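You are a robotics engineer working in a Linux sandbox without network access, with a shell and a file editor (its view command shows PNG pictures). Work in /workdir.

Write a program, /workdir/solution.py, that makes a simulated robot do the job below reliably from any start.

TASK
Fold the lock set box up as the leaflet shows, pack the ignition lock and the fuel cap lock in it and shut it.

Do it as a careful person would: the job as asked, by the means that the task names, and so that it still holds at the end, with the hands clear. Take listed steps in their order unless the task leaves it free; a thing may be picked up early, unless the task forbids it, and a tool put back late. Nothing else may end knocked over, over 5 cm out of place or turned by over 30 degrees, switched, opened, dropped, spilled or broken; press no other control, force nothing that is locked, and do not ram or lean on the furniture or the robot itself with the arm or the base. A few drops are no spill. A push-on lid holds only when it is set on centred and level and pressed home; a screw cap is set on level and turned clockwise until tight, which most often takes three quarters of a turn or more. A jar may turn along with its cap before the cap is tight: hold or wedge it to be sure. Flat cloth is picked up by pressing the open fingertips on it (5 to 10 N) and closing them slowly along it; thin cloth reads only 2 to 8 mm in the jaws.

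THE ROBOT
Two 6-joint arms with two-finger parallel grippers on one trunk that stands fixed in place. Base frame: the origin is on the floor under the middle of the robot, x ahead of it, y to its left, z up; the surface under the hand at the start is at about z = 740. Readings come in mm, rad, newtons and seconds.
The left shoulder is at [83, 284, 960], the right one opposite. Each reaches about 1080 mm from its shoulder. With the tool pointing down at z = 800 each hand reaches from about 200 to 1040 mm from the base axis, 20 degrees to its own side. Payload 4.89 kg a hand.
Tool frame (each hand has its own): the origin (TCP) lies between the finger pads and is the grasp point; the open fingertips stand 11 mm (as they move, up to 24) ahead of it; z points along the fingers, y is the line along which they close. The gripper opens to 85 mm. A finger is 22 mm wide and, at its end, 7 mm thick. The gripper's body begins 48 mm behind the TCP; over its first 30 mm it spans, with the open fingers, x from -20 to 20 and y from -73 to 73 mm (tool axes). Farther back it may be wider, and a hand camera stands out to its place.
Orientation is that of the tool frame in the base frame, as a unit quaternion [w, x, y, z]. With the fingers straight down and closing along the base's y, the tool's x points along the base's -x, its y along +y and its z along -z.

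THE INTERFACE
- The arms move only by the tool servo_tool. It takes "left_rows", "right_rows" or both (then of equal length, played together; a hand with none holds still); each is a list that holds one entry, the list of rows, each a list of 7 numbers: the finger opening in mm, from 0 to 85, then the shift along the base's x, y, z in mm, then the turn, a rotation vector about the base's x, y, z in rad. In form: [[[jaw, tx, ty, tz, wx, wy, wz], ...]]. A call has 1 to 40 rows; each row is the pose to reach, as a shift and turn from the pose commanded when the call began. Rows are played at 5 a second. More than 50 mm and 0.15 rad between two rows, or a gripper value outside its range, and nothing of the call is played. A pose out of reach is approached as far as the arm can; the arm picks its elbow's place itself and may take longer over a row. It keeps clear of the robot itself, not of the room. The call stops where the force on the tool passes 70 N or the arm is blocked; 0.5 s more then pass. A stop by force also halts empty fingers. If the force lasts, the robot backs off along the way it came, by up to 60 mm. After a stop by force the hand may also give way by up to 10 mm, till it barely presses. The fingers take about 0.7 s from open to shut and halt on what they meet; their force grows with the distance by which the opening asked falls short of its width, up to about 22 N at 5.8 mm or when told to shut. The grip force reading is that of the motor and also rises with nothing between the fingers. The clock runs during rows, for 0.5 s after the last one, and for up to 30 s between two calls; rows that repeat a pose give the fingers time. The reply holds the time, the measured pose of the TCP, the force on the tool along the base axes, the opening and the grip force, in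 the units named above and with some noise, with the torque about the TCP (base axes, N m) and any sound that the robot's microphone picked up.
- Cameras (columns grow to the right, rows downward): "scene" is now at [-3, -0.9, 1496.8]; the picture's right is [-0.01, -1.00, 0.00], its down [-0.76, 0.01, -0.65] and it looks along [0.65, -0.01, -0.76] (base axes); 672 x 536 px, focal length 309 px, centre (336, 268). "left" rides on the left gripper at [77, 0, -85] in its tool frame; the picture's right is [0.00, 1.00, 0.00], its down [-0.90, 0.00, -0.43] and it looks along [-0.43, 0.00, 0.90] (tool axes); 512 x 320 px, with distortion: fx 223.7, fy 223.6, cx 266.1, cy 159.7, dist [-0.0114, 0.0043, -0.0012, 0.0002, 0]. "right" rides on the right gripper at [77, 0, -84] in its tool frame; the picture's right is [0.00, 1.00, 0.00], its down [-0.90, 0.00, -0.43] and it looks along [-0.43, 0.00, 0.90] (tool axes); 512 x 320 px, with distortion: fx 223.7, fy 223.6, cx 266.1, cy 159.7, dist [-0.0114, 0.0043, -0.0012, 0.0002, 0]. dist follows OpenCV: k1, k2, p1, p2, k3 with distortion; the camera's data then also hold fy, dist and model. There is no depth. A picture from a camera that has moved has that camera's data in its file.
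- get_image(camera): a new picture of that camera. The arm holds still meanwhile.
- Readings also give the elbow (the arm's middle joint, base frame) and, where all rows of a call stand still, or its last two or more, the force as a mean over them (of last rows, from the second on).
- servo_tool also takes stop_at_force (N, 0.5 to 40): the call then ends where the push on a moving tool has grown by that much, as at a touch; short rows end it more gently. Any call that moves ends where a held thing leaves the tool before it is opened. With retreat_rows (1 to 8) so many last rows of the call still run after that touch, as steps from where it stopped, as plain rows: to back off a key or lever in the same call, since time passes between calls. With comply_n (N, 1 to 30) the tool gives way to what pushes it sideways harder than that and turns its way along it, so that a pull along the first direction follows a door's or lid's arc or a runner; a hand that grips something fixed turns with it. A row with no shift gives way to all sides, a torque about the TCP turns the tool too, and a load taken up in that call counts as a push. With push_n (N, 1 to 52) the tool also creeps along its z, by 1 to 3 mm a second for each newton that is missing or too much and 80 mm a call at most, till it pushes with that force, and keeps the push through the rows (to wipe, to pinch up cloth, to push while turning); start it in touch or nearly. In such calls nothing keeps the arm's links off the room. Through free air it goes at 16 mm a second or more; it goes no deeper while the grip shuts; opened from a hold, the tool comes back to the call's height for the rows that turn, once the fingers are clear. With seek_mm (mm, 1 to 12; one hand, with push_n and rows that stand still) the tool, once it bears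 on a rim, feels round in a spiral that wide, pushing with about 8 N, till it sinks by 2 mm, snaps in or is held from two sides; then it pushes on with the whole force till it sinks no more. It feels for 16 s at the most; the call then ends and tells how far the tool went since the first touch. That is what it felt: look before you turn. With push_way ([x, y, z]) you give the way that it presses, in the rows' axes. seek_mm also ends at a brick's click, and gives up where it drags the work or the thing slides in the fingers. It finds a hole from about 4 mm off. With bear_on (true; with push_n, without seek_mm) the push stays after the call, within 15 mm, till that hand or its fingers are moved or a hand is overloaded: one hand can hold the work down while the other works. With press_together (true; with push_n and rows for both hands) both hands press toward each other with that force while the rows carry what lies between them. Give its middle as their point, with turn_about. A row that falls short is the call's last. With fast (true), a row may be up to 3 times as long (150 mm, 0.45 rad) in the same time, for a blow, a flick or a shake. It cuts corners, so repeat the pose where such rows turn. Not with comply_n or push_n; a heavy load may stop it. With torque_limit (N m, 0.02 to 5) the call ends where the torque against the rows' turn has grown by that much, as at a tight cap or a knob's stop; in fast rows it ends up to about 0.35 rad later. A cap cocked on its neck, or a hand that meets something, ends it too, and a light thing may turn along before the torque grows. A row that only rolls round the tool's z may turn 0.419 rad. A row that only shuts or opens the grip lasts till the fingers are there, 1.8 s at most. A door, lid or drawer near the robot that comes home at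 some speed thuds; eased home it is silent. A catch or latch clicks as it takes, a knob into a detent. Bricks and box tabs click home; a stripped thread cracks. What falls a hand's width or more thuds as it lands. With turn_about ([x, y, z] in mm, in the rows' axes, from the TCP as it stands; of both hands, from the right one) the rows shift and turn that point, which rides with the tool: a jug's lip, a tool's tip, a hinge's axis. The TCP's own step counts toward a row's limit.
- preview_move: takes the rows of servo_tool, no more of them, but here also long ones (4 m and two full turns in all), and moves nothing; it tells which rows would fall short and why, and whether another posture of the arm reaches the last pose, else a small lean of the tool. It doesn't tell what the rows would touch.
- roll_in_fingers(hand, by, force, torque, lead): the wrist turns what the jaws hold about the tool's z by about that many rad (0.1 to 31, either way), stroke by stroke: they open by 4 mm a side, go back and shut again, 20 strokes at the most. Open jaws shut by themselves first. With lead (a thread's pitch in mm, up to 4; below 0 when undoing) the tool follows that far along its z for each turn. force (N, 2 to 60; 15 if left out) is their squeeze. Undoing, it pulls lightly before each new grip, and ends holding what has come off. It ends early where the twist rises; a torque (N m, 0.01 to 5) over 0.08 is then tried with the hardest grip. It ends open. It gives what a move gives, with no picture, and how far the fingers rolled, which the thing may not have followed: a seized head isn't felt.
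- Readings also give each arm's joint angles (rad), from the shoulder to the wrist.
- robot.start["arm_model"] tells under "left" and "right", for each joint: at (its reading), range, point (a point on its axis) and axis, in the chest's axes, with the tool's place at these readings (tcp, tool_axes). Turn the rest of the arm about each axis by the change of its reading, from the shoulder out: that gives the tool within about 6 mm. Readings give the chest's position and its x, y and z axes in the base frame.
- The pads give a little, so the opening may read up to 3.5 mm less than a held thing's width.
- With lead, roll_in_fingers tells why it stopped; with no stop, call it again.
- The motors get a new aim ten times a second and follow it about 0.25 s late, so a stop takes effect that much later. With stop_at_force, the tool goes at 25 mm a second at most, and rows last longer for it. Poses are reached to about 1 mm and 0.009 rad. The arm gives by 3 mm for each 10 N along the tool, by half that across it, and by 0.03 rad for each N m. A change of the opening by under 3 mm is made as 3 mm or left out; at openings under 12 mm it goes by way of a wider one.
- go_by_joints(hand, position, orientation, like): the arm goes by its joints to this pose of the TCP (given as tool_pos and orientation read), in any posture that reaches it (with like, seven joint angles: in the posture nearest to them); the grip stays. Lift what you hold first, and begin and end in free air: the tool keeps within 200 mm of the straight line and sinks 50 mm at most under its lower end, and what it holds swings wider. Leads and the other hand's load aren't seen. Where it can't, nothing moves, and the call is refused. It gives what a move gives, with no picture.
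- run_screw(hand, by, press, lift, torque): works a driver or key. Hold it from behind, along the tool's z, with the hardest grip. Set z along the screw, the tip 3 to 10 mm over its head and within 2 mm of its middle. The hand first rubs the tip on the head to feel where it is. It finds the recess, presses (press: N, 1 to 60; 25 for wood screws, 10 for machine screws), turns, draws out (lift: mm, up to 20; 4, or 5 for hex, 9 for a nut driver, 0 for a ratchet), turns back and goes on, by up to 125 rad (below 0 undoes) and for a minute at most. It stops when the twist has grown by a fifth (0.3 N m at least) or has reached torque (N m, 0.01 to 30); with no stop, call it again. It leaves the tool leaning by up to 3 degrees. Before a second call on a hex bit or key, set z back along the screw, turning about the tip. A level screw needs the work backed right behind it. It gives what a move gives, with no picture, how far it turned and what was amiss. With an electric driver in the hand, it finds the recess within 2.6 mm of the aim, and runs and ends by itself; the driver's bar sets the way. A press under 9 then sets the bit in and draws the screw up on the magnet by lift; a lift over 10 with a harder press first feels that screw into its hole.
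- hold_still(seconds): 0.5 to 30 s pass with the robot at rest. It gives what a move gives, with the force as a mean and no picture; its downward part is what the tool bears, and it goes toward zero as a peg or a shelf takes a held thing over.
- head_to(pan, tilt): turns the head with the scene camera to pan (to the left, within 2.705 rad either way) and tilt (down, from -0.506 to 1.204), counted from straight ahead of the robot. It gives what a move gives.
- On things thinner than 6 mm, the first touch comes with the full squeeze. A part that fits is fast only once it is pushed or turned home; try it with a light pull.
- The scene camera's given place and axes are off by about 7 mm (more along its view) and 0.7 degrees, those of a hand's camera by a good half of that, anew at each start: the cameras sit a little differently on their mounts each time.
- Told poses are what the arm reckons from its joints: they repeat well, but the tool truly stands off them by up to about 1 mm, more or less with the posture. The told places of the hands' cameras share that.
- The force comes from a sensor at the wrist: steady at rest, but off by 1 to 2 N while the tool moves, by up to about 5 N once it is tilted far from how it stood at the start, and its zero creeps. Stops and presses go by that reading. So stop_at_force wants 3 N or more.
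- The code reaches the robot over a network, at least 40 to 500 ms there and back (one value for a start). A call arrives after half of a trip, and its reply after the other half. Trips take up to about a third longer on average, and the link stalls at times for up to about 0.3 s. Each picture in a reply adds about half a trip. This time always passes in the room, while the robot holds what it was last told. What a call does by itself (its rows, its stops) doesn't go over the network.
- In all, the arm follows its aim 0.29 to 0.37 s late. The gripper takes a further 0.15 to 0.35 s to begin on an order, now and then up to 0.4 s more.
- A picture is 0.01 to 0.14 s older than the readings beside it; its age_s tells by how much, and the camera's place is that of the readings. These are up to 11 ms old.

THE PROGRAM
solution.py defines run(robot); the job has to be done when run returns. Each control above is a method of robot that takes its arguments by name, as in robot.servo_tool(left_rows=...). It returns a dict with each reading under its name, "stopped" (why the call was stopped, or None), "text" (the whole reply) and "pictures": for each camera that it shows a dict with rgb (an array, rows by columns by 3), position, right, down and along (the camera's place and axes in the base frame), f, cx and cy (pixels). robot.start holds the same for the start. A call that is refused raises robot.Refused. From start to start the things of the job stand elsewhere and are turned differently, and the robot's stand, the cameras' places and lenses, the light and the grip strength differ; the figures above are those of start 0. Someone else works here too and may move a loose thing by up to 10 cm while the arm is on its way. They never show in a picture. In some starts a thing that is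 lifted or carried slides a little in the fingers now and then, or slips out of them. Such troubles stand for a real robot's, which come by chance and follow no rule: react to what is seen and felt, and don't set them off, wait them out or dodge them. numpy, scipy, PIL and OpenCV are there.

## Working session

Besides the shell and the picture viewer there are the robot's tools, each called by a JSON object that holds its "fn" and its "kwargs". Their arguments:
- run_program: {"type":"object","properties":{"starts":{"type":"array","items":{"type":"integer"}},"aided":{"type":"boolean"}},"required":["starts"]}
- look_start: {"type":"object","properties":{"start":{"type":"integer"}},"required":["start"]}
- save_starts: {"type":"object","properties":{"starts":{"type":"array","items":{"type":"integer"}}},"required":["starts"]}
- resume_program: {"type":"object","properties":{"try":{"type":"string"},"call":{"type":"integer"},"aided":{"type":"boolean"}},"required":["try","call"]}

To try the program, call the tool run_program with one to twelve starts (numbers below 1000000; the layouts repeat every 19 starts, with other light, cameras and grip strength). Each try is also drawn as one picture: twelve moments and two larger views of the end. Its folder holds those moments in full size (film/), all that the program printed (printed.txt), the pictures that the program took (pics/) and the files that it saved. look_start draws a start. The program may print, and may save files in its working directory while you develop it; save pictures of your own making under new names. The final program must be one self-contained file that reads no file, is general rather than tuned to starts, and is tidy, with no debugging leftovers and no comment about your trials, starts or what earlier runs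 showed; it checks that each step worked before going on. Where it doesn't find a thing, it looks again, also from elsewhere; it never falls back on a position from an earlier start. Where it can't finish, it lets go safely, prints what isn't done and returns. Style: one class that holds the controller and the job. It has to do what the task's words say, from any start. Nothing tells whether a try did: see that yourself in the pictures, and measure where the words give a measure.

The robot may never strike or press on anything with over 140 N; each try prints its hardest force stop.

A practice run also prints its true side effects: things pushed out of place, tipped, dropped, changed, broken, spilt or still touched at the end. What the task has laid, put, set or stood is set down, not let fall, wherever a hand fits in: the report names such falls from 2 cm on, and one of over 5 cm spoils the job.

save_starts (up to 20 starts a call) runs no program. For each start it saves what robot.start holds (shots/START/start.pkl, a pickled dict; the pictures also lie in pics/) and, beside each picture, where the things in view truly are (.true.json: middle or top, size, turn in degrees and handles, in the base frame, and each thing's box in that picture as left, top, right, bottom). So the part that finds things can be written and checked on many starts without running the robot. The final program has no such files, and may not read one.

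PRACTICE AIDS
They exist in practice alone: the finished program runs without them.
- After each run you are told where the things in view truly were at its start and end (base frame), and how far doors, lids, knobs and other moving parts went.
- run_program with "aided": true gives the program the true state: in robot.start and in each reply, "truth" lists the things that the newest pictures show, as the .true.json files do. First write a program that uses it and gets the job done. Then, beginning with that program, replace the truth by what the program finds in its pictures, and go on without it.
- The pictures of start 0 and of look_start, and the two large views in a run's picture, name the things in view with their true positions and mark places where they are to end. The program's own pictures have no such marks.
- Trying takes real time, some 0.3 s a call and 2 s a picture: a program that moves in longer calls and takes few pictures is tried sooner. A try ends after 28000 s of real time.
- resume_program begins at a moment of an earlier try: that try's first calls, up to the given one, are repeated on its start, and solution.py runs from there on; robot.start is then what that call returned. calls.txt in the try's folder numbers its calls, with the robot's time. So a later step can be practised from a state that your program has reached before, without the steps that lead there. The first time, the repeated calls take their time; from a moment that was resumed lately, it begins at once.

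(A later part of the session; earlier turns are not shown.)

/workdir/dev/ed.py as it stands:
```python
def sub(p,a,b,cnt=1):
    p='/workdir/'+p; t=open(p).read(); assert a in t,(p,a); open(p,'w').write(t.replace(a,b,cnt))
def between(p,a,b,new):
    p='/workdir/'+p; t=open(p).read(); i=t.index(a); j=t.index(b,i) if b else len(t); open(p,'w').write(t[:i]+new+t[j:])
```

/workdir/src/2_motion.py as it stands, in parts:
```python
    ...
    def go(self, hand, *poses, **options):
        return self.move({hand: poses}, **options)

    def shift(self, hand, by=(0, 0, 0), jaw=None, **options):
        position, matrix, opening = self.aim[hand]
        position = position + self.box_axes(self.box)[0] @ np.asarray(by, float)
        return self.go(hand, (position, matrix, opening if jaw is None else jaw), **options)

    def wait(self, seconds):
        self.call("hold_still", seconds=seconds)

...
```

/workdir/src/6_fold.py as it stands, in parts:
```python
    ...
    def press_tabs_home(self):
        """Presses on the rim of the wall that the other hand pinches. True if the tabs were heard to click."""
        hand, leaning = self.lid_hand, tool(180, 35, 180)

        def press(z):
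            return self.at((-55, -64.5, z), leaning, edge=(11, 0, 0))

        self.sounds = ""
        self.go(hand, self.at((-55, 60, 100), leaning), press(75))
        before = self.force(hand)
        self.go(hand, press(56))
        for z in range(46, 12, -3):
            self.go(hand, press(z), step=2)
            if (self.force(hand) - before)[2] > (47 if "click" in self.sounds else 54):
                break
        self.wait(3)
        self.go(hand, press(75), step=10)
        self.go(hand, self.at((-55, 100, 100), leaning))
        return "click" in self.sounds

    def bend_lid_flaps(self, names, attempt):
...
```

```bash
cd /workdir && cat dev/st.py dev/res.py dev/exp.py; for d in runs/049*; do echo $d; grep -E "press_tabs_home|pinch_wall" $d/log.txt | tail -9 | cut -c1-230 | sed -E 's/(Lb|Rb|Lf|Rf|Ls|Rs)=[0-9]+ ?//g'; done | head -60
```

```text
#!/usr/bin/env python3
# st.py RUN CALL : python lines that restore the program's state at that call
import json,sys
S=[s for s in json.load(open(f'/workdir/runs/{sys.argv[1]}/shots.json')) if s['n']<=int(sys.argv[2])]
m={s['cam']:s['mount'] for s in S}; r={s['cam']:s['rise'] for s in S if s['cam']!='scene'}
print(f"STATE=dict(mounts={m},rise={r},box={S[-1]['box']},angles={S[-1]['angles']},edge={S[-1]['edge']},mirror={S[-1]['mirror']})")


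def resumed(robot,angles=None):
    s=Dev(robot); s.rise=STATE['rise']; s.aim={h:s.measured(h) for h in HANDS}
    s.mounts={k:np.array(v) for k,v in STATE['mounts'].items()}; s.box=np.array(STATE['box']); s.angles={**STATE['angles'],**(angles or {})}; s.table_edge=STATE['edge']
    for h in HANDS:
        if s.aim[h][2]<4: s.aim[h]=s.aim[h][:2]+(0,)
    s.picture('scene'); s.choose_way_round(); s.calibrated=True
    return s
def run(robot):
    s=resumed(robot)
    try: s.shut_lid()
    except Exception: log(traceback.format_exc())
    s.withdraw(); s.picture('scene')
runs/049_start1900
137 press_tabs_home:944<fold_front L[-45.9 -65.6 59.6]f[-2 0 21]w0 F[41.4 -65.9 16.2]f[2 -2 0]w9 box(0.0,-0.7,0.2) F=90 I=119 T=61
138 press_tabs_home:944<fold_front L[-45.8 -65.1 58.4]f[-2 2 25]w0 F[41.4 -65.9 16.2]f[1 -2 -1]w9 box(-0.1,-0.7,0.3) F=90 I=109 T=71
139 press_tabs_home:944<fold_front L[-45.5 -65.2 57.7]f[-3 4 28]w0 F[41.4 -66. 16.2]f[2 -2 -1]w10 box(-0.1,-0.7,0.4) F=90 I=100 T=80 | heard: click, click
140 press_tabs_home:944<fold_front L[-45.5 -65.5 57.7]f[-4 5 34]w0 F[41.4 -66.1 16.2]f[3 -3 -2]w10 box(-0.1,-0.7,0.4)t1 F=90 I=100 T=81
141 press_tabs_home:944<fold_front L[-45.7 -65.7 57.1]f[-4 5 39]w0 F[41.4 -66. 16.2]f[3 -3 -2]w10 box(-0.1,-0.7,0.4) F=90 I=98 T=82
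142 press_tabs_home:944<fold_front L[-45.7 -65.8 56.9]f[-5 5 45]w0 F[41.5 -66.1 16.2]f[3 -3 -2]w10 box(-0.1,-0.7,0.4)t1 F=90 I=96 T=85
143 press_tabs_home:947<fold_front L[-45.7 -65.5 56.6]f[-4 5 44]w0 F[41.5 -66.2 16.1]f[3 -3 -2]w10 box(-0.5,-0.8,0.7)t1 F=90 I=92 T=88
144 press_tabs_home:948<fold_front L[-46. -64.9 80.1]f[0 -2 -1]w0 F[41.2 -65.4 16.2]f[0 1 0]w10 box(-0.6,-0.5,0.7) F=90 I=92 T=89
145 press_tabs_home:949<fold_front L[-55. 99.3 99.3]f[1 -2 -1]w0 F[41.2 -65.7 16.4]f[0 0 0]w10 box(-0.4,-0.7,0.4) F=90 I=92 T=89
runs/049_start1901
157 press_tabs_home:944<fold_front L[-45.7 -65.2 59.8]f[1 0 19]w0 F[40.7 -66.5 14.8]f[1 -1 1]w9 box(0.7,-0.7,-0.1) F=90 I=120 T=60
158 press_tabs_home:944<fold_front L[-45.6 -65.6 59.6]f[0 2 24]w0 F[40.7 -66.7 14.7]f[1 -2 1]w9 box(0.7,-0.6,-0.2)t1 F=90 I=118 T=61
159 press_tabs_home:944<fold_front L[-45.7 -64.8 57.8]f[0 3 28]w0 F[40.7 -66.6 14.7]f[2 -2 0]w10 box(0.6,-0.6,-0.2) F=90 I=101 T=79
160 press_tabs_home:944<fold_front L[-45.7 -65.1 57.7]f[-1 4 32]w0 F[40.7 -66.7 14.7]f[2 -3 1]w10 box(0.5,-0.8,-0.3) F=90 I=100 T=81 | heard: click, click
161 press_tabs_home:944<fold_front L[-45.6 -65.4 57.6]f[-2 5 38]w0 F[40.8 -66.8 14.7]f[2 -3 0]w10 box(0.2,-0.8,-0.4)t1 F=90 I=99 T=82
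162 press_tabs_home:944<fold_front L[-45.5 -65.6 57.2]f[-3 6 44]w0 F[40.8 -66.9 14.7]f[3 -4 1]w10 box(0.2,-0.8,-0.4)t1 F=90 I=97 T=84
163 press_tabs_home:947<fold_front L[-45.6 -65.6 56.8]f[-3 5 44]w0 F[40.9 -66.7 14.7]f[3 -3 0]w10 box(0.1,-0.7,-0.6)t1 F=90 I=93 T=87
164 press_tabs_home:948<fold_front L[-45.9 -64.9 80. ]f[3 -2 1]w0 F[40.5 -66.1 14.8]f[0 1 0]w10 box(0.2,-0.4,-0.4) F=90 I=93 T=87
165 press_tabs_home:949<fold_front L[-55.4 99.5 99.1]f[2 -2 0]w0 F[40.6 -66.2 14.8]f[0 0 1]w10 box(0.1,-0.2,-0.3) F=90 I=93 T=87
runs/049_start1902
167 press_tabs_home:944<fold_front L[-45.9 -64.9 59.2]f[-3 0 21]w0 F[40.7 -66.3 19.3]f[0 -3 3]w9 box(-0.3,0.2,0.1) F=90 I=119 T=61
168 press_tabs_home:944<fold_front L[-45.8 -65.2 58.9]f[-3 2 25]w0 F[40.6 -66.5 18.9]f[0 -4 3]w9 box(-0.1,0.1,0.4)t1 F=90 I=116 T=64
169 press_tabs_home:944<fold_front L[-45.6 -64.8 57.6]f[-4 5 29]w0 F[40.6 -66.6 18.5]f[1 -4 2]w10 box(-0.5,0.1,0.4)t1 B=-1 F=90 I=100 T=80 | heard: click, click
170 press_tabs_home:944<fold_front L[-45.6 -64.9 57.5]f[-4 4 35]w0 F[40.6 -66.6 18.5]f[1 -4 2]w10 box(-0.5,0.1,0.4)t1 B=-1 F=90 I=100 T=80
171 press_tabs_home:944<fold_front L[-45.6 -65.1 57.3]f[-5 5 39]w0 F[40.6 -66.7 18.5]f[2 -4 1]w10 box(-0.5,-0.0,0.5)t1 B=-1 F=90 I=98 T=82
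172 press_tabs_home:944<fold_front L[-45.6 -65.2 56.9]f[-6 6 44]w0 F[40.7 -66.8 18.5]f[2 -5 1]w10 box(-0.5,-0.1,0.6)t1 B=-1 F=90 I=97 T=83
173 press_tabs_home:947<fold_front L[-45.5 -65.2 56.7]f[-6 5 44]w0 F[40.8 -66.6 18.5]f[2 -4 1]w10 box(-0.6,0.0,0.7)t1 B=-1 F=90 I=96 T=85
174 press_tabs_home:948<fold_front L[-45.7 -64.4 80.5]f[0 -2 0]w0 F[40.6 -65.5 18.6]f[0 -1 3]w10 box(-0.6,0.6,0.7) F=90 I=96 T=85
175 press_tabs_home:949<fold_front L[-54.6 100.5 99. ]f[0 -2 0]w0 F[40.7 -65.4 18.6]f[-1 -1 3]w10 box(-0.5,0.8,0.7) F=90 I=96 T=85
runs/049_start1904
142 press_tabs_home:944<fold_front L[-46.3 -65.5 60. ]f[-2 3 21]w0 F[41.2 -65.5 17.4]f[1 -1 0]w9 box(0.7,0.6,-0.1)t1 B=-1 F=90 I=119 T=60
143 press_tabs_home:944<fold_front L[-46.4 -65.4 59.9]f[-3 2 26]w0 F[41.2 -65.4 17.4]f[2 -1 0]w9 box(0.8,0.6,-0.3)t1 B=-1 F=90 I=119 T=61
144 press_tabs_home:944<fold_front L[-46.4 -65.5 59.8]f[-3 3 32]w0 F[41.2 -65.4 17.4]f[2 -1 0]w9 box(0.8,0.4,-0.3)t1 B=-1 F=90 I=118 T=61
145 press_tabs_home:944<fold_front L[-46.4 -65.2 58.4]f[-2 4 35]w0 F[41.2 -65.5 17.4]f[2 -2 0]w10 box(0.3,0.4,-0.4)t1 B=-1 F=90 I=107 T=73
146 press_tabs_home:944<fold_front L[-46.3 -65.2 57.8]f[-4 6 40]w0 F[41.2 -65.7 17.4]f[2 -2 0]w10 box(0.3,-0.0,-0.6)t1 B=-1 F=90 I=100 T=80 | heard: click, click
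147 press_tabs_home:944<fold_front L[-46.2 -65.3 57.8]f[-5 6 45]w0 F[41.2 -65.7 17.4]f[3 -2 0]w10 box(0.3,-0.0,-0.6)t1 B=-1 F=90 I=100 T=81
148 press_tabs_home:947<fold_front L[-46.3 -65.4 57.1]f[-5 5 44]w0 F[41.3 -65.8 17.4]f[3 -2 0]w10 box(0.3,-0.0,-0.6)t1 B=-1 F=90 I=98 T=82
149 press_tabs_home:948<fold_front L[-46.3 -64.6 80.9]f[0 -1 0]w0 F[41. -65.3 17.5]f[0 1 1]w10 box(0.1,0.6,-0.4) F=90 I=98 T=82
150 press_tabs_home:949<fold_front L[-55.1 100. 100.2]f[0 -1 1]w0 F[41. -65.3 17.5]f[0 0 0]w10 box(0.3,0.6,-0.2) F=90 I=98 T=82
runs/049_start1907
145 press_tabs_home:944<fold_front L[-45.8 -64.8 59.5]f[-2 2 18]w0 F[41.2 -65.6 17.7]f[1 -1 1]w9 box(0.2,0.3,0.1)t1 F=90 I=119 T=61
146 press_tabs_home:944<fold_front L[-45.8 -64.7 59.4]f[-2 1 23]w0 F[41.2 -65.6 17.7]f[2 -1 0]w9 box(0.2,0.3,0.1) F=90 I=118 T=61
147 press_tabs_home:944<fold_front L[-45.8 -65. 58.8]f[-3 2 28]w0 F[41.2 -65.7 17.7]f[3 -1 0]w9 box(0.2,0.3,0.1)t1 B=-1 F=90 I=110 T=70
148 press_tabs_home:944<fold_front L[-46. -64.8 57.7]f[-4 5 31]w0 F[41.2 -65.9 17.7]f[3 -2 1]w10 box(0.1,0.3,0.1)t1 B=-1 F=90 I=100 T=81 | heard: click, click
149 press_tabs_home:944<fold_front L[-46. -65. 57.6]f[-4 5 37]w0 F[41.2 -66. 17.7]f[3 -2 0]w10 box(0.0,0.3,0.3)t1 B=-1 F=90 I=99 T=81
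150 press_tabs_home:944<fold_front L[-45.7 -64.7 57. ]f[-3 4 41]w0 F[41.2 -65.9 17.7]f[2 -2 0]w10 box(0.0,0.1,0.3)t1 B=-1 F=90 I=96 T=84
151 press_tabs_home:947<fold_front L[-45.7 -65. 56.7]f[-4 4 41]w0 F[41.3 -66. 17.7]f[3 -2 0]w10 box(-0.2,-0.0,0.4)t1 B=-1 F=90 I=96 T=85
152 press_tabs_home:948<fold_front L[-45.9 -64.8 81.6]f[0 -1 0]w0 F[41.1 -65.4 17.8]f[0 0 0]w10 box(-0.3,0.4,0.3) F=90 I=96 T=85
153 press_tabs_home:949<fold_front L[-55.3 100.6 99.6]f[0 -1 0]w0 F[41.2 -65.4 17.8]f[0 0 1]w10 box(-0.3,0.4,0.3) F=90 I=96 T=85
runs/049_start1909
137 press_tabs_home:944<fold_front L[-46. -65. 59.7]f[-2 2 17]w0 F[40. -65.4 17.7]f[2 -2 -1]w9 box(-0.5,0.8,0.2)t1 F=90 I=119 T=60
138 press_tabs_home:944<fold_front L[-46.1 -65.2 59.7]f[-2 3 22]w0 F[40. -65.5 17.7]f[2 -2 -2]w9 box(-0.5,0.8,0.2)t1 F=90 I=119 T=61
139 press_tabs_home:944<fold_front L[-46.2 -64.9 59.2]f[-2 2 27]w0 F[40.1 -65.3 17.7]f[3 -2 -2]w9 box(-0.4,1.0,0.1)t1 F=90 I=117 T=63
140 press_tabs_home:944<fold_front L[-46.2 -64.4 58. ]f[-4 5 31]w0 F[40.1 -65.4 17.7]f[3 -2 -2]w10 box(-0.9,0.9,-0.0)t1 B=-1 F=90 I=102 T=79
141 press_tabs_home:944<fold_front L[-46.1 -64.7 57.8]f[-4 6 34]w0 F[40.1 -65.6 17.6]f[3 -2 -2]w10 box(-0.9,0.9,-0.0)t1 B=-1 F=90 I=100 T=80 | heard: click, click
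142 press_tabs_home:944<fold_front L[-46. -65.2 57.5]f[-5 7 40]w0 F[40.2 -65.6 17.6]f[3 -3 -2]w10 box(-0.9,0.7,-0.0)t1 B=-1 F=90 I=99 T=82
143 press_tabs_home:947<fold_front L[-45.9 -65.2 57.2]f[-4 5 40]w0 F[40.2 -65.7 17.6]f[3 -2 -2]w10 box(-1.1,0.3,-0.4)t1 B=-1 F=90 I=96 T=85
144 press_tabs_home:948<fold_front L[-46.1 -64.4 81.2]f[1 0 -1]w0 F[40.1 -65.3 17.8]f[0 0 0]w10 box(-0.9,0.8,0.1) F=90 I=95 T=85
145 press_tabs_home:949<fold_front L[-55.1 100.5 99.8]f[1 0 -1]w0 F[40.1 -65.2 17.8]f[0 0 0]w10 box(-0.5,0.9,0.2) F=90 I=95 T=85
```

```bash
cd /workdir && python3 - <<'E'
import sys; sys.path.insert(0,'dev')
from ed import *
sub('src/6_fold.py','''                break
        self.wait(3)
        self.go(hand, press(75), step=10)
''','''                break
        self.wait(2)
        if "click" in self.sounds:
            self.shift(self.front_hand, jaw=20)
            self.wait(2)
        self.go(hand, press(75), step=10)
''')
E
./mk
```

```text
1362 solution.py
```

{"fn": "run_program", "kwargs": {"starts": [529629,110230,1904], "aided": true}}

```text
start 529629: the program ran to its end; ended at 735 s after 283 calls; force stops 0; side effects: none; picture: runs/052_start529629/film.png
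truly, at the start (base frame, mm): lock set box middle [634.0, 33.0, 741.0], turned -155.0 degrees; ignition lock middle [613.0, -323.0, 757.0], turned -116.0 degrees; lock set box inside top [634.0, 31.0, 743.0], turned -155.0 degrees; fuel cap lock middle [769.0, 421.0, 756.0], turned -151.0 degrees; lock set box right lid wing middle [617.0, -179.0, 741.0], turned to 0.0 degrees (shut 90.0, open 0.0); lock set box right back ear middle [568.0, -100.0, 741.0], turned to 0.0 degrees (shut 90.0, open 0.0); lock set box lid flap middle [746.0, -207.0, 741.0], turned to 0.0 degrees (shut 90.0, open 0.0); lock set box lid middle [711.0, -132.0, 741.0], turned to -0.0 degrees (shut 90.0, open 0.0); lock set box left front ear middle [698.0, 168.0, 741.0], turned to -0.0 degrees (shut 90.0, open 0.0); lock set box inner wall middle [571.0, 166.0, 741.0], turned to 0.0 degrees (shut 90.0, open 0.0); lock set box wall top middle [582.0, 142.0, 741.0], turned to -0.0 degrees (shut 90.0, open 0.0); lock set box back wall middle [673.0, -52.0, 741.0], turned to -0.0 degrees (shut 90.0, open 0.0); lock set box front wall middle [594.0, 117.0, 741.0], turned to -0.0 degrees (shut 90.0, open 0.0); lock set box right side middle [529.0, -17.0, 741.0], turned to 0.0 degrees (shut 90.0, open 0.0); lock set box left side middle [738.0, 82.0, 741.0], turned to 0.0 degrees (shut 90.0, open 0.0); lock set box left lid wing middle [807.0, -90.0, 741.0], turned to 0.0 degrees (shut 90.0, open 0.0)
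truly, at the end (base frame, mm): 
truly, parts that move: lock set box right lid wing turns from 90 (shut) to 0 (open) degrees: 0 at the start, 0 to 158.9 on the way, 94.8 at the end; lock set box right back ear turns from 90 (shut) to 0 (open) degrees: 0 at the start, -14.8 to 147.5 on the way, 89.4 at the end; lock set box lid flap turns from 90 (shut) to 0 (open) degrees: 0 at the start, 0 to 106.5 on the way, 85.5 at the end; lock set box lid turns from 90 (shut) to 0 (open) degrees: -0 at the start, -0.3 to 94.1 on the way, 94.1 at the end; lock set box left front ear turns from 90 (shut) to 0 (open) degrees: -0 at the start, -17.1 to 143.8 on the way, 89.6 at the end; lock set box inner wall turns from 90 (shut) to 0 (open) degrees: 0 at the start, -0.1 to 122.8 on the way, 86.4 at the end; lock set box wall top turns from 90 (shut) to 0 (open) degrees: -0 at the start, -0 to 95.1 on the way, 92.8 at the end; lock set box back wall turns from 90 (shut) to 0 (open) degrees: -0 at the start, -1.2 to 90.5 on the way, 87.5 at the end
The box is folded, both locks are in it and its lid is shut.

start 110230: the program ran to its end; ended at 726 s after 309 calls; force stops 0; side effects: none; picture: runs/052_start110230/film.png
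truly, at the start (base frame, mm): lock set box middle [788.0, 115.0, 741.0], turned 159.0 degrees; ignition lock middle [897.0, -140.0, 757.0], turned 26.0 degrees; lock set box inside top [787.0, 114.0, 743.0], turned 159.0 degrees; fuel cap lock middle [658.0, 448.0, 756.0], turned 36.0 degrees; lock set box right front ear middle [715.0, 246.0, 741.0], turned to -0.0 degrees (shut 90.0, open 0.0); lock set box lid flap middle [691.0, -131.0, 741.0], turned to 0.0 degrees (shut 90.0, open 0.0); lock set box right lid wing middle [623.0, -18.0, 741.0], turned to 0.0 degrees (shut 90.0, open 0.0); lock set box lid middle [722.0, -54.0, 741.0], turned to -0.0 degrees (shut 90.0, open 0.0); lock set box right side middle [680.0, 157.0, 741.0], turned to 0.0 degrees (shut 90.0, open 0.0); lock set box right back ear middle [646.0, 71.0, 741.0], turned to 0.0 degrees (shut 90.0, open 0.0); lock set box inner wall middle [842.0, 253.0, 741.0], turned to 0.0 degrees (shut 90.0, open 0.0); lock set box wall top middle [832.0, 228.0, 741.0], turned to -0.0 degrees (shut 90.0, open 0.0); lock set box front wall middle [822.0, 202.0, 741.0], turned to -0.0 degrees (shut 90.0, open 0.0); lock set box back wall middle [754.0, 28.0, 741.0], turned to -0.0 degrees (shut 90.0, open 0.0); lock set box left lid wing middle [818.0, -95.0, 741.0], turned to 0.0 degrees (shut 90.0, open 0.0)
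truly, at the end (base frame, mm): lock set box middle [710.0, 69.0, 741.0], turned -180.0 degrees
truly, parts that move: lock set box right front ear turns from 90 (shut) to 0 (open) degrees: -0 at the start, -14.8 to 144.9 on the way, 89.6 at the end; lock set box lid flap turns from 90 (shut) to 0 (open) degrees: 0 at the start, 0 to 111.1 on the way, 87.5 at the end; lock set box right lid wing turns from 90 (shut) to 0 (open) degrees: 0 at the start, 0 to 158.3 on the way, 94.4 at the end; lock set box lid turns from 90 (shut) to 0 (open) degrees: -0 at the start, -0.2 to 92.5 on the way, 92.5 at the end; lock set box right side turns from 90 (shut) to 0 (open) degrees: 0 at the start, 0 to 141.6 on the way, 89.6 at the end; lock set box right back ear turns from 90 (shut) to 0 (open) degrees: 0 at the start, -14.8 to 144.9 on the way, 89.5 at the end; lock set box inner wall turns from 90 (shut) to 0 (open) degrees: 0 at the start, -0.1 to 124.8 on the way, 87.5 at the end; lock set box wall top turns from 90 (shut) to 0 (open) degrees: -0 at the start, -0 to 93.3 on the way, 91.7 at the end
The fuel cap lock has slipped out of the fingers and has to be picked up again.
The box is folded, both locks are in it and its lid is shut.

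start 1904: the program ran to its end; ended at 728 s after 278 calls; force stops 0; side effects: none; picture: runs/052_start1904/film.png
truly, at the start (base frame, mm): lock set box middle [634.0, 33.0, 741.0], turned -155.0 degrees; ignition lock middle [613.0, -323.0, 757.0], turned -116.0 degrees; lock set box inside top [634.0, 31.0, 743.0], turned -155.0 degrees; fuel cap lock middle [769.0, 421.0, 756.0], turned -151.0 degrees; lock set box right lid wing middle [617.0, -179.0, 741.0], turned to 0.0 degrees (shut 90.0, open 0.0); lock set box right back ear middle [568.0, -100.0, 741.0], turned to 0.0 degrees (shut 90.0, open 0.0); lock set box lid middle [711.0, -132.0, 741.0], turned to -0.0 degrees (shut 90.0, open 0.0); lock set box back wall middle [673.0, -52.0, 741.0], turned to -0.0 degrees (shut 90.0, open 0.0); lock set box right side middle [529.0, -17.0, 741.0], turned to 0.0 degrees (shut 90.0, open 0.0); lock set box lid flap middle [746.0, -207.0, 741.0], turned to 0.0 degrees (shut 90.0, open 0.0); lock set box left lid wing middle [807.0, -90.0, 741.0], turned to 0.0 degrees (shut 90.0, open 0.0); lock set box left back ear middle [778.0, -2.0, 741.0], turned to 0.0 degrees (shut 90.0, open 0.0); lock set box inner wall middle [571.0, 166.0, 741.0], turned to 0.0 degrees (shut 90.0, open 0.0); lock set box right front ear middle [489.0, 69.0, 741.0], turned to -0.0 degrees (shut 90.0, open 0.0); lock set box wall top middle [582.0, 142.0, 741.0], turned to -0.0 degrees (shut 90.0, open 0.0); lock set box front wall middle [594.0, 117.0, 741.0], turned to -0.0 degrees (shut 90.0, open 0.0)
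truly, at the end (base frame, mm): 
truly, parts that move: lock set box right lid wing turns from 90 (shut) to 0 (open) degrees: 0 at the start, 0 to 158 on the way, 94.3 at the end; lock set box right back ear turns from 90 (shut) to 0 (open) degrees: 0 at the start, -17.9 to 146.9 on the way, 89.5 at the end; lock set box lid turns from 90 (shut) to 0 (open) degrees: -0 at the start, -0.2 to 93.7 on the way, 93.7 at the end; lock set box back wall turns from 90 (shut) to 0 (open) degrees: -0 at the start, -0.9 to 90.5 on the way, 87.5 at the end; lock set box right side turns from 90 (shut) to 0 (open) degrees: 0 at the start, 0 to 142.5 on the way, 90.9 at the end; lock set box lid flap turns from 90 (shut) to 0 (open) degrees: 0 at the start, 0 to 110.3 on the way, 86 at the end; lock set box left lid wing turns from 90 (shut) to 0 (open) degrees: 0 at the start, 0 to 160 on the way, 95.5 at the end; lock set box left back ear turns from 90 (shut) to 0 (open) degrees: 0 at the start, -16.8 to 143.5 on the way, 89.4 at the end
The box is folded, both locks are in it and its lid is shut.
```

```bash
cd /workdir && for d in runs/052*; do echo $d; grep -E "press_tabs_home|release" $d/log.txt | grep -E "fold_front" | tail -10 | cut -c1-230 | sed -E 's/(Lb|Rb|Lf|Rf|Ls|Rs)=[0-9]+ ?//g'; done; ./sm 052; grep -E "grasp|carry|lower|transfer|release" runs/052_start110230/log.txt | cut -c1-250 | sed -E 's/(Lb|Rb|Lf|Rf|Ls|Rs|F|I|T|Lw|Rw|Fl)=-?[0-9]+ ?//g' | grep -B3 -A4 "left the"
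```

```text
runs/052_start110230
163 press_tabs_home:944<fold_front L[-45.8 -65.2 58.1]f[-5 6 42]w0 F[40.7 -66.2 18.8]f[4 -1 0]w10 box(-0.6,-0.5,-0.2)t1 B=-1 F=90 I=100 T=81
164 press_tabs_home:944<fold_front L[-45.8 -65.5 58. ]f[-6 6 47]w0 F[40.8 -66.3 18.4]f[4 -1 1]w10 box(-0.7,-0.5,-0.3)t1 B=-1 F=90 I=98 T=82
165 press_tabs_home:944<fold_front L[-45.7 -65.7 57.1]f[-7 7 53]w0 F[40.8 -66.4 18.4]f[4 -2 1]w10 box(-0.8,-0.5,-0.3)t1 B=-1 F=90 I=97 T=83
166 press_tabs_home:947<fold_front L[-45.6 -66. 57.1]f[-6 7 53]w0 F[40.9 -66.5 18.4]f[5 -2 1]w10 box(-0.8,-0.5,-0.4)t1 B=-1 F=90 I=97 T=84
167 press_tabs_home:949<fold_front L[-45.7 -68. 56.4]f[-4 2 51]w0 F[40.3 -66.2 18.5]f[1 0 0]w20 box(-0.8,-1.5,-0.4)t3 B=-1 F=90 I=89 T=92
168 press_tabs_home:950<fold_front L[-45.4 -67.9 56.3]f[-3 1 50]w0 F[40.5 -66. 18.4]f[0 1 1]w20 box(-0.2,-1.5,-0.4)t3 B=-1 F=90 I=87 T=93
169 press_tabs_home:951<fold_front L[-45.7 -64.4 81.3]f[0 1 1]w0 F[41.2 -66.4 17.9]f[0 1 1]w20 box(-0.8,-1.2,-0.4) F=89 I=87 T=92
170 press_tabs_home:952<fold_front L[-55.2 99.9 99.9]f[0 0 1]w0 F[41.3 -66.1 17.7]f[0 0 1]w20 box(-0.9,-1.3,-0.4) F=89 I=87 T=92
171 release:251<fold_front L[-55.1 100.1 99.9]f[0 0 1]w0 F[40.2 -66.2 20.4]f[0 1 1]w40 box(-0.9,-1.3,-0.4) F=89 I=87 T=92
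172 release:252<fold_front L[-55.2 100.1 100. ]f[0 0 1]w0 F[40.3 -66.2 109.5]f[0 0 0]w40 box(-0.9,-1.3,-0.4) F=89 I=87 T=92
runs/052_start1904
151 press_tabs_home:944<fold_front L[-46. -64.6 57.7]f[-4 5 39]w0 F[40.4 -65.2 18.3]f[3 -1 0]w10 box(0.3,0.9,-0.3)t1 F=90 I=98 T=82
152 press_tabs_home:944<fold_front L[-46. -64.9 57.2]f[-4 6 45]w0 F[40.4 -65.2 18.2]f[3 -2 0]w10 box(0.3,0.6,-0.4)t1 F=90 I=94 T=86
153 press_tabs_home:944<fold_front L[-46. -65. 56.8]f[-4 6 49]w0 F[40.4 -65.3 18.2]f[3 -2 0]w10 box(0.3,0.6,-0.4)t1 F=90 I=91 T=90
154 press_tabs_home:947<fold_front L[-46. -65.2 56.7]f[-4 6 49]w0 F[40.4 -65.4 18.2]f[3 -2 0]w10 box(0.3,0.4,-0.6)t1 F=90 I=89 T=91
155 press_tabs_home:949<fold_front L[-45.8 -66.8 56.4]f[-4 3 48]w0 F[39.9 -64.7 18.4]f[1 0 0]w20 box(0.3,0.4,-0.6)t3 B=-1 F=90 I=87 T=94
156 press_tabs_home:950<fold_front L[-45.6 -67. 56.4]f[-4 1 48]w0 F[40. -64.8 18.4]f[0 0 0]w20 box(0.3,0.4,-0.6)t2 B=-1 F=90 I=86 T=95
157 press_tabs_home:951<fold_front L[-45.9 -63.8 81.3]f[-1 -1 1]w0 F[40.6 -64.7 17.8]f[0 0 0]w20 box(0.1,0.4,-0.6) F=89 I=86 T=93
158 press_tabs_home:952<fold_front L[-55.1 100.4 100.2]f[0 -1 1]w0 F[40.6 -64.6 17.9]f[0 0 0]w20 box(0.1,0.5,-0.6) F=89 I=86 T=93
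159 release:251<fold_front L[-55.1 100.1 100.3]f[-1 -1 0]w0 F[40.6 -64.5 19.5]f[0 0 0]w40 box(0.1,0.5,-0.6) F=89 I=86 T=93
160 release:252<fold_front L[-55.1 100. 100.3]f[-1 -1 1]w0 F[40.3 -64.5 109.9]f[0 1 0]w40 box(0.1,0.5,-0.6) F=89 I=86 T=93
runs/052_start529629
154 press_tabs_home:944<fold_front L[-46. -65.6 57.4]f[-4 6 39]w0 F[40. -66. 18.1]f[2 -2 0]w10 box(0.8,0.4,-0.4)t1 B=-1 F=90 I=99 T=82
155 press_tabs_home:944<fold_front L[-46. -65.4 56.7]f[-4 6 44]w0 F[40. -66. 18.1]f[2 -3 0]w10 box(0.8,0.4,-0.4)t1 B=-1 F=90 I=97 T=83
156 press_tabs_home:944<fold_front L[-45.9 -65.7 56.6]f[-5 6 48]w0 F[40. -66.1 18. ]f[2 -3 0]w10 box(0.8,0.4,-0.4)t1 B=-1 F=90 I=97 T=84
157 press_tabs_home:947<fold_front L[-45.9 -65.9 56.6]f[-5 6 48]w0 F[40.1 -66.1 18. ]f[2 -3 0]w10 box(0.6,0.2,-0.7)t1 B=-1 F=90 I=97 T=84
158 press_tabs_home:949<fold_front L[-46.1 -67.4 56.4]f[-3 2 46]w0 F[39.8 -65.9 18.5]f[0 0 0]w20 box(0.7,-0.4,-0.7)t3 B=-1 F=90 I=86 T=94
159 press_tabs_home:950<fold_front L[-45.9 -67.5 56.3]f[-2 1 46]w0 F[39.9 -65.9 18.6]f[0 0 0]w20 box(0.7,-0.4,-0.7)t2 B=-1 F=90 I=85 T=95
160 press_tabs_home:951<fold_front L[-46.2 -64.6 81.1]f[-1 0 -1]w0 F[40.4 -66.1 17.7]f[-1 0 0]w20 box(0.7,-0.5,-0.7) F=89 I=86 T=93
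161 press_tabs_home:952<fold_front L[-55.3 99.5 99.8]f[0 -1 -1]w0 F[40.4 -66. 17.7]f[-1 0 0]w20 box(0.7,-0.5,-0.7) F=89 I=86 T=93
162 release:251<fold_front L[-55.4 99.6 99.8]f[0 -1 0]w0 F[40.4 -66.2 19.4]f[-1 0 0]w40 box(0.7,-0.5,-0.7) F=89 I=86 T=93
163 release:252<fold_front L[-55.4 99.5 99.8]f[0 -1 0]w0 F[39.5 -65.6 110.5]f[0 0 0]w40 box(0.7,-0.5,-0.7) F=89 I=86 T=93
052_start110230 fit 0.7 ang 83 83 83 81 79 81 92 97 48 Fmax 53 tuck 15 8 111 free 0 slides 2 grasps 4 lost 3 drift 0 short 0 ['time 725.9'] The fuel cap lock has slipped out of the fingers and has to be picked up again.
OK
052_start1904 fit 0.59 ang 83 84 77 79 82 84 93 95 48 Fmax 49 tuck 15 11 110 free 0 slides 1 grasps 2 lost 1 drift 0 short 0 ['time 727.5'] OK
052_start529629 fit 0.69 ang 83 83 78 81 80 82 94 94 48 Fmax 48 tuck 14 10 106 free 0 slides 1 grasps 2 lost 0 drift 0 short 0 ['time 733.9'] OK
247 grasp:1056<pack_locks F[-50.4 -381.1 15.1]f[0 0 1]w80 box(-0.6,-1.1,-0.0) ign[678 65 760] fue[658 448 756]
248 grasp:1057<pack_locks F[-50.4 -381.2 8.3]f[0 0 1]w56 box(-0.6,-1.1,-0.0) ign[678 65 760] fue[658 447 756]
249 grasp:1058<pack_locks F[-50.4 -381.2 8.3]f[0 0 1]w56 box(-0.6,-1.1,-0.0) ign[678 65 760] fue[658 447 756]
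250 carry:1073<transfer F[11.9 -132.9 67.8]f[-1 0 0]w0 box(-0.7,-1.2,-0.1) ign[678 65 760] fue[710 222 756] STOP stopped in row 14 (left hand): the held thing left the tool; the commanded pose 
251 transfer:1099<pack_locks F[11.7 -132.9 110.1]f[0 0 0]w0 box(-0.7,-1.2,-0.1) 
261 grasp:1051<pack_locks F[1. -154.4 70.8]f[0 0 1]w85 box(-0.8,-1.1,-0.1) ign[678 65 760] fue[710 222 756]
262 grasp:1052<pack_locks PIC left box(-0.8,-1.1,-0.1) ign[678 65 760] fue[710 222 756]
263 grasp:1055<pack_locks F[0.9 -154.3 69. ]f[0 0 1]w80 box(-0.8,-1.1,-0.1) ign[678 65 760] fue[710 222 756]
```

```bash
cd /workdir && python3 - <<'E'
import sys; sys.path.insert(0,'dev')
from ed import *
sub('src/6_fold.py','''(47 if "click" in self.sounds else 54):
                break
        self.wait(2)
        if "click" in self.sounds:
            self.shift(self.front_hand, jaw=20)
            self.wait(2)
''','''(34 if "click" in self.sounds else 54):
                break
        self.wait(2)
        if "click" in self.sounds:
            # The pinch's friction would keep the inner wall from sinking the last millimetre.
            self.shift(self.front_hand, jaw=20)
            self.wait(2)
''')
E
./mk
```

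```text
1363 solution.py
```

{"fn": "run_program", "kwargs": {"starts": [529629,110230,225836,763675,155192], "aided": true}}

```text
start 529629: the program ran to its end; ended at 735 s after 279 calls; force stops 0; side effects: none; picture: runs/053_start529629/film.png
truly, at the start (base frame, mm): lock set box middle [634.0, 33.0, 741.0], turned -155.0 degrees; ignition lock middle [613.0, -323.0, 757.0], turned -116.0 degrees; lock set box inside top [634.0, 31.0, 743.0], turned -155.0 degrees; fuel cap lock middle [769.0, 421.0, 756.0], turned -151.0 degrees; lock set box right lid wing middle [617.0, -179.0, 741.0], turned to 0.0 degrees (shut 90.0, open 0.0); lock set box right back ear middle [568.0, -100.0, 741.0], turned to 0.0 degrees (shut 90.0, open 0.0); lock set box lid flap middle [746.0, -207.0, 741.0], turned to 0.0 degrees (shut 90.0, open 0.0); lock set box lid middle [711.0, -132.0, 741.0], turned to -0.0 degrees (shut 90.0, open 0.0); lock set box left front ear middle [698.0, 168.0, 741.0], turned to -0.0 degrees (shut 90.0, open 0.0); lock set box inner wall middle [571.0, 166.0, 741.0], turned to 0.0 degrees (shut 90.0, open 0.0); lock set box wall top middle [582.0, 142.0, 741.0], turned to -0.0 degrees (shut 90.0, open 0.0); lock set box back wall middle [673.0, -52.0, 741.0], turned to -0.0 degrees (shut 90.0, open 0.0); lock set box front wall middle [594.0, 117.0, 741.0], turned to -0.0 degrees (shut 90.0, open 0.0); lock set box right side middle [529.0, -17.0, 741.0], turned to 0.0 degrees (shut 90.0, open 0.0); lock set box left side middle [738.0, 82.0, 741.0], turned to 0.0 degrees (shut 90.0, open 0.0); lock set box left lid wing middle [807.0, -90.0, 741.0], turned to 0.0 degrees (shut 90.0, open 0.0)
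truly, at the end (base frame, mm): lock set box middle [613.0, 92.0, 741.0], turned 180.0 degrees
truly, parts that move: lock set box right lid wing turns from 90 (shut) to 0 (open) degrees: 0 at the start, 0 to 159.3 on the way, 94.9 at the end; lock set box right back ear turns from 90 (shut) to 0 (open) degrees: 0 at the start, -18.5 to 147.4 on the way, 89.5 at the end; lock set box lid flap turns from 90 (shut) to 0 (open) degrees: 0 at the start, 0 to 112.6 on the way, 87.3 at the end; lock set box lid turns from 90 (shut) to 0 (open) degrees: -0 at the start, -0.1 to 92.6 on the way, 92.6 at the end; lock set box left front ear turns from 90 (shut) to 0 (open) degrees: -0 at the start, -14.7 to 144.6 on the way, 89.6 at the end; lock set box inner wall turns from 90 (shut) to 0 (open) degrees: 0 at the start, -0.3 to 122.4 on the way, 90.6 at the end; lock set box wall top turns from 90 (shut) to 0 (open) degrees: -0 at the start, -0 to 90.3 on the way, 88.6 at the end; lock set box back wall turns from 90 (shut) to 0 (open) degrees: -0 at the start, -1 to 90.5 on the way, 88.6 at the end
The box is folded, both locks are in it and its lid is shut.

start 110230: the program ran to its end; ended at 693 s after 289 calls; force stops 0; side effects: none; picture: runs/053_start110230/film.png
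truly, at the start (base frame, mm): lock set box middle [788.0, 115.0, 741.0], turned 159.0 degrees; ignition lock middle [897.0, -140.0, 757.0], turned 26.0 degrees; lock set box inside top [787.0, 114.0, 743.0], turned 159.0 degrees; fuel cap lock middle [658.0, 448.0, 756.0], turned 36.0 degrees; lock set box right front ear middle [715.0, 246.0, 741.0], turned to -0.0 degrees (shut 90.0, open 0.0); lock set box lid flap middle [691.0, -131.0, 741.0], turned to 0.0 degrees (shut 90.0, open 0.0); lock set box right lid wing middle [623.0, -18.0, 741.0], turned to 0.0 degrees (shut 90.0, open 0.0); lock set box lid middle [722.0, -54.0, 741.0], turned to -0.0 degrees (shut 90.0, open 0.0); lock set box right side middle [680.0, 157.0, 741.0], turned to 0.0 degrees (shut 90.0, open 0.0); lock set box right back ear middle [646.0, 71.0, 741.0], turned to 0.0 degrees (shut 90.0, open 0.0); lock set box inner wall middle [842.0, 253.0, 741.0], turned to 0.0 degrees (shut 90.0, open 0.0); lock set box wall top middle [832.0, 228.0, 741.0], turned to -0.0 degrees (shut 90.0, open 0.0); lock set box front wall middle [822.0, 202.0, 741.0], turned to -0.0 degrees (shut 90.0, open 0.0); lock set box back wall middle [754.0, 28.0, 741.0], turned to -0.0 degrees (shut 90.0, open 0.0); lock set box left lid wing middle [818.0, -95.0, 741.0], turned to 0.0 degrees (shut 90.0, open 0.0)
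truly, at the end (base frame, mm): 
truly, parts that move: lock set box right front ear turns from 90 (shut) to 0 (open) degrees: -0 at the start, -14.5 to 144.9 on the way, 89.6 at the end; lock set box lid flap turns from 90 (shut) to 0 (open) degrees: 0 at the start, 0 to 110.6 on the way, 88.2 at the end; lock set box right lid wing turns from 90 (shut) to 0 (open) degrees: 0 at the start, 0 to 158.5 on the way, 94.5 at the end; lock set box lid turns from 90 (shut) to 0 (open) degrees: -0 at the start, -0.2 to 91.9 on the way, 91.9 at the end; lock set box right side turns from 90 (shut) to 0 (open) degrees: 0 at the start, 0 to 141.5 on the way, 89.7 at the end; lock set box right back ear turns from 90 (shut) to 0 (open) degrees: 0 at the start, -14.5 to 145.5 on the way, 89.6 at the end; lock set box inner wall turns from 90 (shut) to 0 (open) degrees: 0 at the start, -0.3 to 125.1 on the way, 90.6 at the end; lock set box wall top turns from 90 (shut) to 0 (open) degrees: -0 at the start, -0 to 90.4 on the way, 88.5 at the end
The box is folded, both locks are in it and its lid is shut.

start 225836: the program ran to its end; ended at 773 s after 357 calls; force stops 0; side effects: none; picture: runs/053_start225836/film.png
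truly, at the start (base frame, mm): lock set box middle [700.0, -41.0, 741.0], turned 20.0 degrees; ignition lock middle [820.0, -387.0, 757.0], turned -136.0 degrees; lock set box inside top [699.0, -40.0, 743.0], turned 20.0 degrees; fuel cap lock middle [705.0, 270.0, 756.0], turned 114.0 degrees; lock set box left front ear middle [623.0, -169.0, 741.0], turned to -0.0 degrees (shut 90.0, open 0.0); lock set box lid flap middle [612.0, 208.0, 741.0], turned to 0.0 degrees (shut 90.0, open 0.0); lock set box left lid wing middle [539.0, 97.0, 741.0], turned to 0.0 degrees (shut 90.0, open 0.0); lock set box inner wall middle [749.0, -180.0, 741.0], turned to 0.0 degrees (shut 90.0, open 0.0); lock set box wall top middle [740.0, -155.0, 741.0], turned to -0.0 degrees (shut 90.0, open 0.0); lock set box left side middle [591.0, -80.0, 741.0], turned to 0.0 degrees (shut 90.0, open 0.0); lock set box front wall middle [731.0, -129.0, 741.0], turned to -0.0 degrees (shut 90.0, open 0.0); lock set box lid middle [639.0, 130.0, 741.0], turned to -0.0 degrees (shut 90.0, open 0.0); lock set box left back ear middle [560.0, 8.0, 741.0], turned to 0.0 degrees (shut 90.0, open 0.0); lock set box back wall middle [669.0, 47.0, 741.0], turned to -0.0 degrees (shut 90.0, open 0.0); lock set box right lid wing middle [737.0, 167.0, 741.0], turned to 0.0 degrees (shut 90.0, open 0.0); lock set box right front ear middle [840.0, -92.0, 741.0], turned to -0.0 degrees (shut 90.0, open 0.0)
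truly, at the end (base frame, mm): lock set box middle [662.0, -69.0, 741.0], turned 0.0 degrees; ignition lock middle [631.0, -62.0, 760.0], turned -131.0 degrees; lock set box inside top [662.0, -67.0, 743.0], turned 0.0 degrees; fuel cap lock middle [709.0, -66.0, 759.0], turned 110.0 degrees
truly, parts that move: lock set box left front ear turns from 90 (shut) to 0 (open) degrees: -0 at the start, -17.3 to 145.3 on the way, 89.6 at the end; lock set box lid flap turns from 90 (shut) to 0 (open) degrees: 0 at the start, 0 to 109.7 on the way, 87.2 at the end; lock set box left lid wing turns from 90 (shut) to 0 (open) degrees: 0 at the start, 0 to 159.4 on the way, 95.1 at the end; lock set box inner wall turns from 90 (shut) to 0 (open) degrees: 0 at the start, -0.1 to 122.3 on the way, 94.2 at the end; lock set box wall top turns from 90 (shut) to 0 (open) degrees: -0 at the start, -0 to 85.3 on the way, 85 at the end; lock set box left side turns from 90 (shut) to 0 (open) degrees: 0 at the start, 0 to 142.2 on the way, 89.4 at the end; lock set box front wall turns from 90 (shut) to 0 (open) degrees: -0 at the start, -0 to 90.6 on the way, 89.4 at the end; lock set box lid turns from 90 (shut) to 0 (open) degrees: -0 at the start, -0.2 to 92.8 on the way, 92.8 at the end
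The ignition lock has slipped out of the fingers and has to be picked up again.
The ignition lock has slipped out of the fingers and has to be picked up again.
The box is folded, both locks are in it and its lid is shut.

start 763675: the program ran to its end; ended at 619 s after 274 calls; force stops 0; side effects: none; picture: runs/053_start763675/film.png
truly, at the start (base frame, mm): lock set box middle [775.0, 15.0, 741.0], turned -146.0 degrees; ignition lock middle [678.0, -374.0, 757.0], turned -91.0 degrees; lock set box inside top [776.0, 14.0, 743.0], turned -146.0 degrees; fuel cap lock middle [919.0, 251.0, 756.0], turned 143.0 degrees; lock set box right lid wing middle [790.0, -196.0, 741.0], turned to 0.0 degrees (shut 90.0, open 0.0); lock set box right back ear middle [731.0, -126.0, 741.0], turned to 0.0 degrees (shut 90.0, open 0.0); lock set box inner wall middle [692.0, 137.0, 741.0], turned to 0.0 degrees (shut 90.0, open 0.0); lock set box left front ear middle [817.0, 158.0, 741.0], turned to -0.0 degrees (shut 90.0, open 0.0); lock set box wall top middle [707.0, 115.0, 741.0], turned to -0.0 degrees (shut 90.0, open 0.0); lock set box front wall middle [722.0, 92.0, 741.0], turned to -0.0 degrees (shut 90.0, open 0.0); lock set box lid flap middle [922.0, -205.0, 741.0], turned to 0.0 degrees (shut 90.0, open 0.0); lock set box lid middle [876.0, -135.0, 741.0], turned to -0.0 degrees (shut 90.0, open 0.0); lock set box right side middle [679.0, -50.0, 741.0], turned to 0.0 degrees (shut 90.0, open 0.0); lock set box back wall middle [827.0, -62.0, 741.0], turned to -0.0 degrees (shut 90.0, open 0.0); lock set box left side middle [871.0, 80.0, 741.0], turned to 0.0 degrees (shut 90.0, open 0.0); lock set box right front ear middle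 [626.0, 29.0, 741.0], turned to -0.0 degrees (shut 90.0, open 0.0)
truly, at the end (base frame, mm): 
truly, parts that move: lock set box right lid wing turns from 90 (shut) to 0 (open) degrees: 0 at the start, 0 to 158.6 on the way, 94.5 at the end; lock set box right back ear turns from 90 (shut) to 0 (open) degrees: 0 at the start, -14.4 to 145.5 on the way, 89.5 at the end; lock set box inner wall turns from 90 (shut) to 0 (open) degrees: 0 at the start, -0.1 to 122.8 on the way, 94.4 at the end; lock set box left front ear turns from 90 (shut) to 0 (open) degrees: -0 at the start, -14.1 to 143.9 on the way, 89.6 at the end; lock set box wall top turns from 90 (shut) to 0 (open) degrees: -0 at the start, -0 to 85 on the way, 84.7 at the end; lock set box front wall turns from 90 (shut) to 0 (open) degrees: -0 at the start, -0 to 90.7 on the way, 89.4 at the end; lock set box lid flap turns from 90 (shut) to 0 (open) degrees: 0 at the start, 0 to 108.4 on the way, 87.4 at the end; lock set box lid turns from 90 (shut) to 0 (open) degrees: -0 at the start, -0.4 to 92.6 on the way, 92.6 at the end
The box is folded, both locks are in it and its lid is shut.

start 155192: the program ran to its end; ended at 647 s after 265 calls; force stops 0; side effects: none; picture: runs/053_start155192/film.png
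truly, at the start (base frame, mm): lock set box middle [642.0, 36.0, 741.0], turned -38.0 degrees; ignition lock middle [626.0, -381.0, 757.0], turned 118.0 degrees; lock set box inside top [643.0, 37.0, 743.0], turned -38.0 degrees; fuel cap lock middle [712.0, 395.0, 756.0], turned 177.0 degrees; lock set box right front ear middle [674.0, -110.0, 741.0], turned to -0.0 degrees (shut 90.0, open 0.0); lock set box inner wall middle [550.0, -80.0, 741.0], turned to 0.0 degrees (shut 90.0, open 0.0); lock set box wall top middle [567.0, -59.0, 741.0], turned to -0.0 degrees (shut 90.0, open 0.0); lock set box front wall middle [584.0, -37.0, 741.0], turned to -0.0 degrees (shut 90.0, open 0.0); lock set box left lid wing middle [674.0, 245.0, 741.0], turned to 0.0 degrees (shut 90.0, open 0.0); lock set box right side middle [733.0, -36.0, 741.0], turned to 0.0 degrees (shut 90.0, open 0.0); lock set box left back ear middle [609.0, 180.0, 741.0], turned to 0.0 degrees (shut 90.0, open 0.0); lock set box lid flap middle [807.0, 243.0, 741.0], turned to 0.0 degrees (shut 90.0, open 0.0); lock set box lid middle [755.0, 178.0, 741.0], turned to -0.0 degrees (shut 90.0, open 0.0); lock set box left front ear middle [493.0, 33.0, 741.0], turned to -0.0 degrees (shut 90.0, open 0.0); lock set box back wall middle [700.0, 109.0, 741.0], turned to -0.0 degrees (shut 90.0, open 0.0); lock set box left side middle [551.0, 108.0, 741.0], turned to 0.0 degrees (shut 90.0, open 0.0)
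truly, at the end (base frame, mm): lock set box middle [612.0, -69.0, 741.0], turned 0.0 degrees; ignition lock middle [582.0, -65.0, 760.0], turned -131.0 degrees; lock set box inside top [612.0, -68.0, 743.0], turned 0.0 degrees; fuel cap lock middle [659.0, -68.0, 759.0], turned 177.0 degrees
truly, parts that move: lock set box right front ear turns from 90 (shut) to 0 (open) degrees: -0 at the start, -17.3 to 144.8 on the way, 89.6 at the end; lock set box inner wall turns from 90 (shut) to 0 (open) degrees: 0 at the start, -0.1 to 122.1 on the way, 93.4 at the end; lock set box wall top turns from 90 (shut) to 0 (open) degrees: -0 at the start, -0 to 86.1 on the way, 85.7 at the end; lock set box front wall turns from 90 (shut) to 0 (open) degrees: -0 at the start, -0 to 90.6 on the way, 89.4 at the end; lock set box left lid wing turns from 90 (shut) to 0 (open) degrees: 0 at the start, 0 to 158.5 on the way, 94.5 at the end; lock set box right side turns from 90 (shut) to 0 (open) degrees: 0 at the start, 0 to 142.3 on the way, 89.4 at the end; lock set box left back ear turns from 90 (shut) to 0 (open) degrees: 0 at the start, -17.8 to 146.9 on the way, 89.5 at the end; lock set box lid flap turns from 90 (shut) to 0 (open) degrees: 0 at the start, 0 to 109.4 on the way, 87 at the end
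The box is folded, both locks are in it and its lid is shut.
```

```bash
cd /workdir && sed -i 's/(34 if "click" in self.sounds else 54)/(40 if "click" in self.sounds else 54)/' src/6_fold.py && ./mk final && diff solution.py dev/final_v1.py; python3 -c "
import random
random.seed(11)
print([random.randrange(2000,52000)*19+L for L in (5,6,9,10,12,13,17,1,2,4,7,14)])
print([random.randrange(2000,52000)*19+L for L in (16,18,0,3,8,11,15,5,9,12,13,17)])"
```

```text
1296 solution.py
945c945
<             if (self.force(hand) - before)[2] > (40 if "click" in self.sounds else 54):
---
>             if (self.force(hand) - before)[2] > (41 if "click" in self.sounds else 54):
947,951c947
<         self.wait(2)
<         if "click" in self.sounds:
<             # The pinch's friction would keep the inner wall from sinking the last millimetre.
<             self.shift(self.front_hand, jaw=20)
<             self.wait(2)
---
>         self.wait(3)
1227c1223
<         self.go(hand, *[astride(a) for a in range(170, 183, 2)], stop_at_force=20)
---
>         self.go(hand, *[astride(a) for a in range(170, 185, 2)], stop_at_force=20)
[601298, 735021, 617813, 600619, 670351, 769399, 274472, 267920, 675414, 630405, 822308, 802498]
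[269835, 155210, 594073, 415780, 214556, 150909, 708772, 901460, 828010, 90148, 779431, 531295]
```

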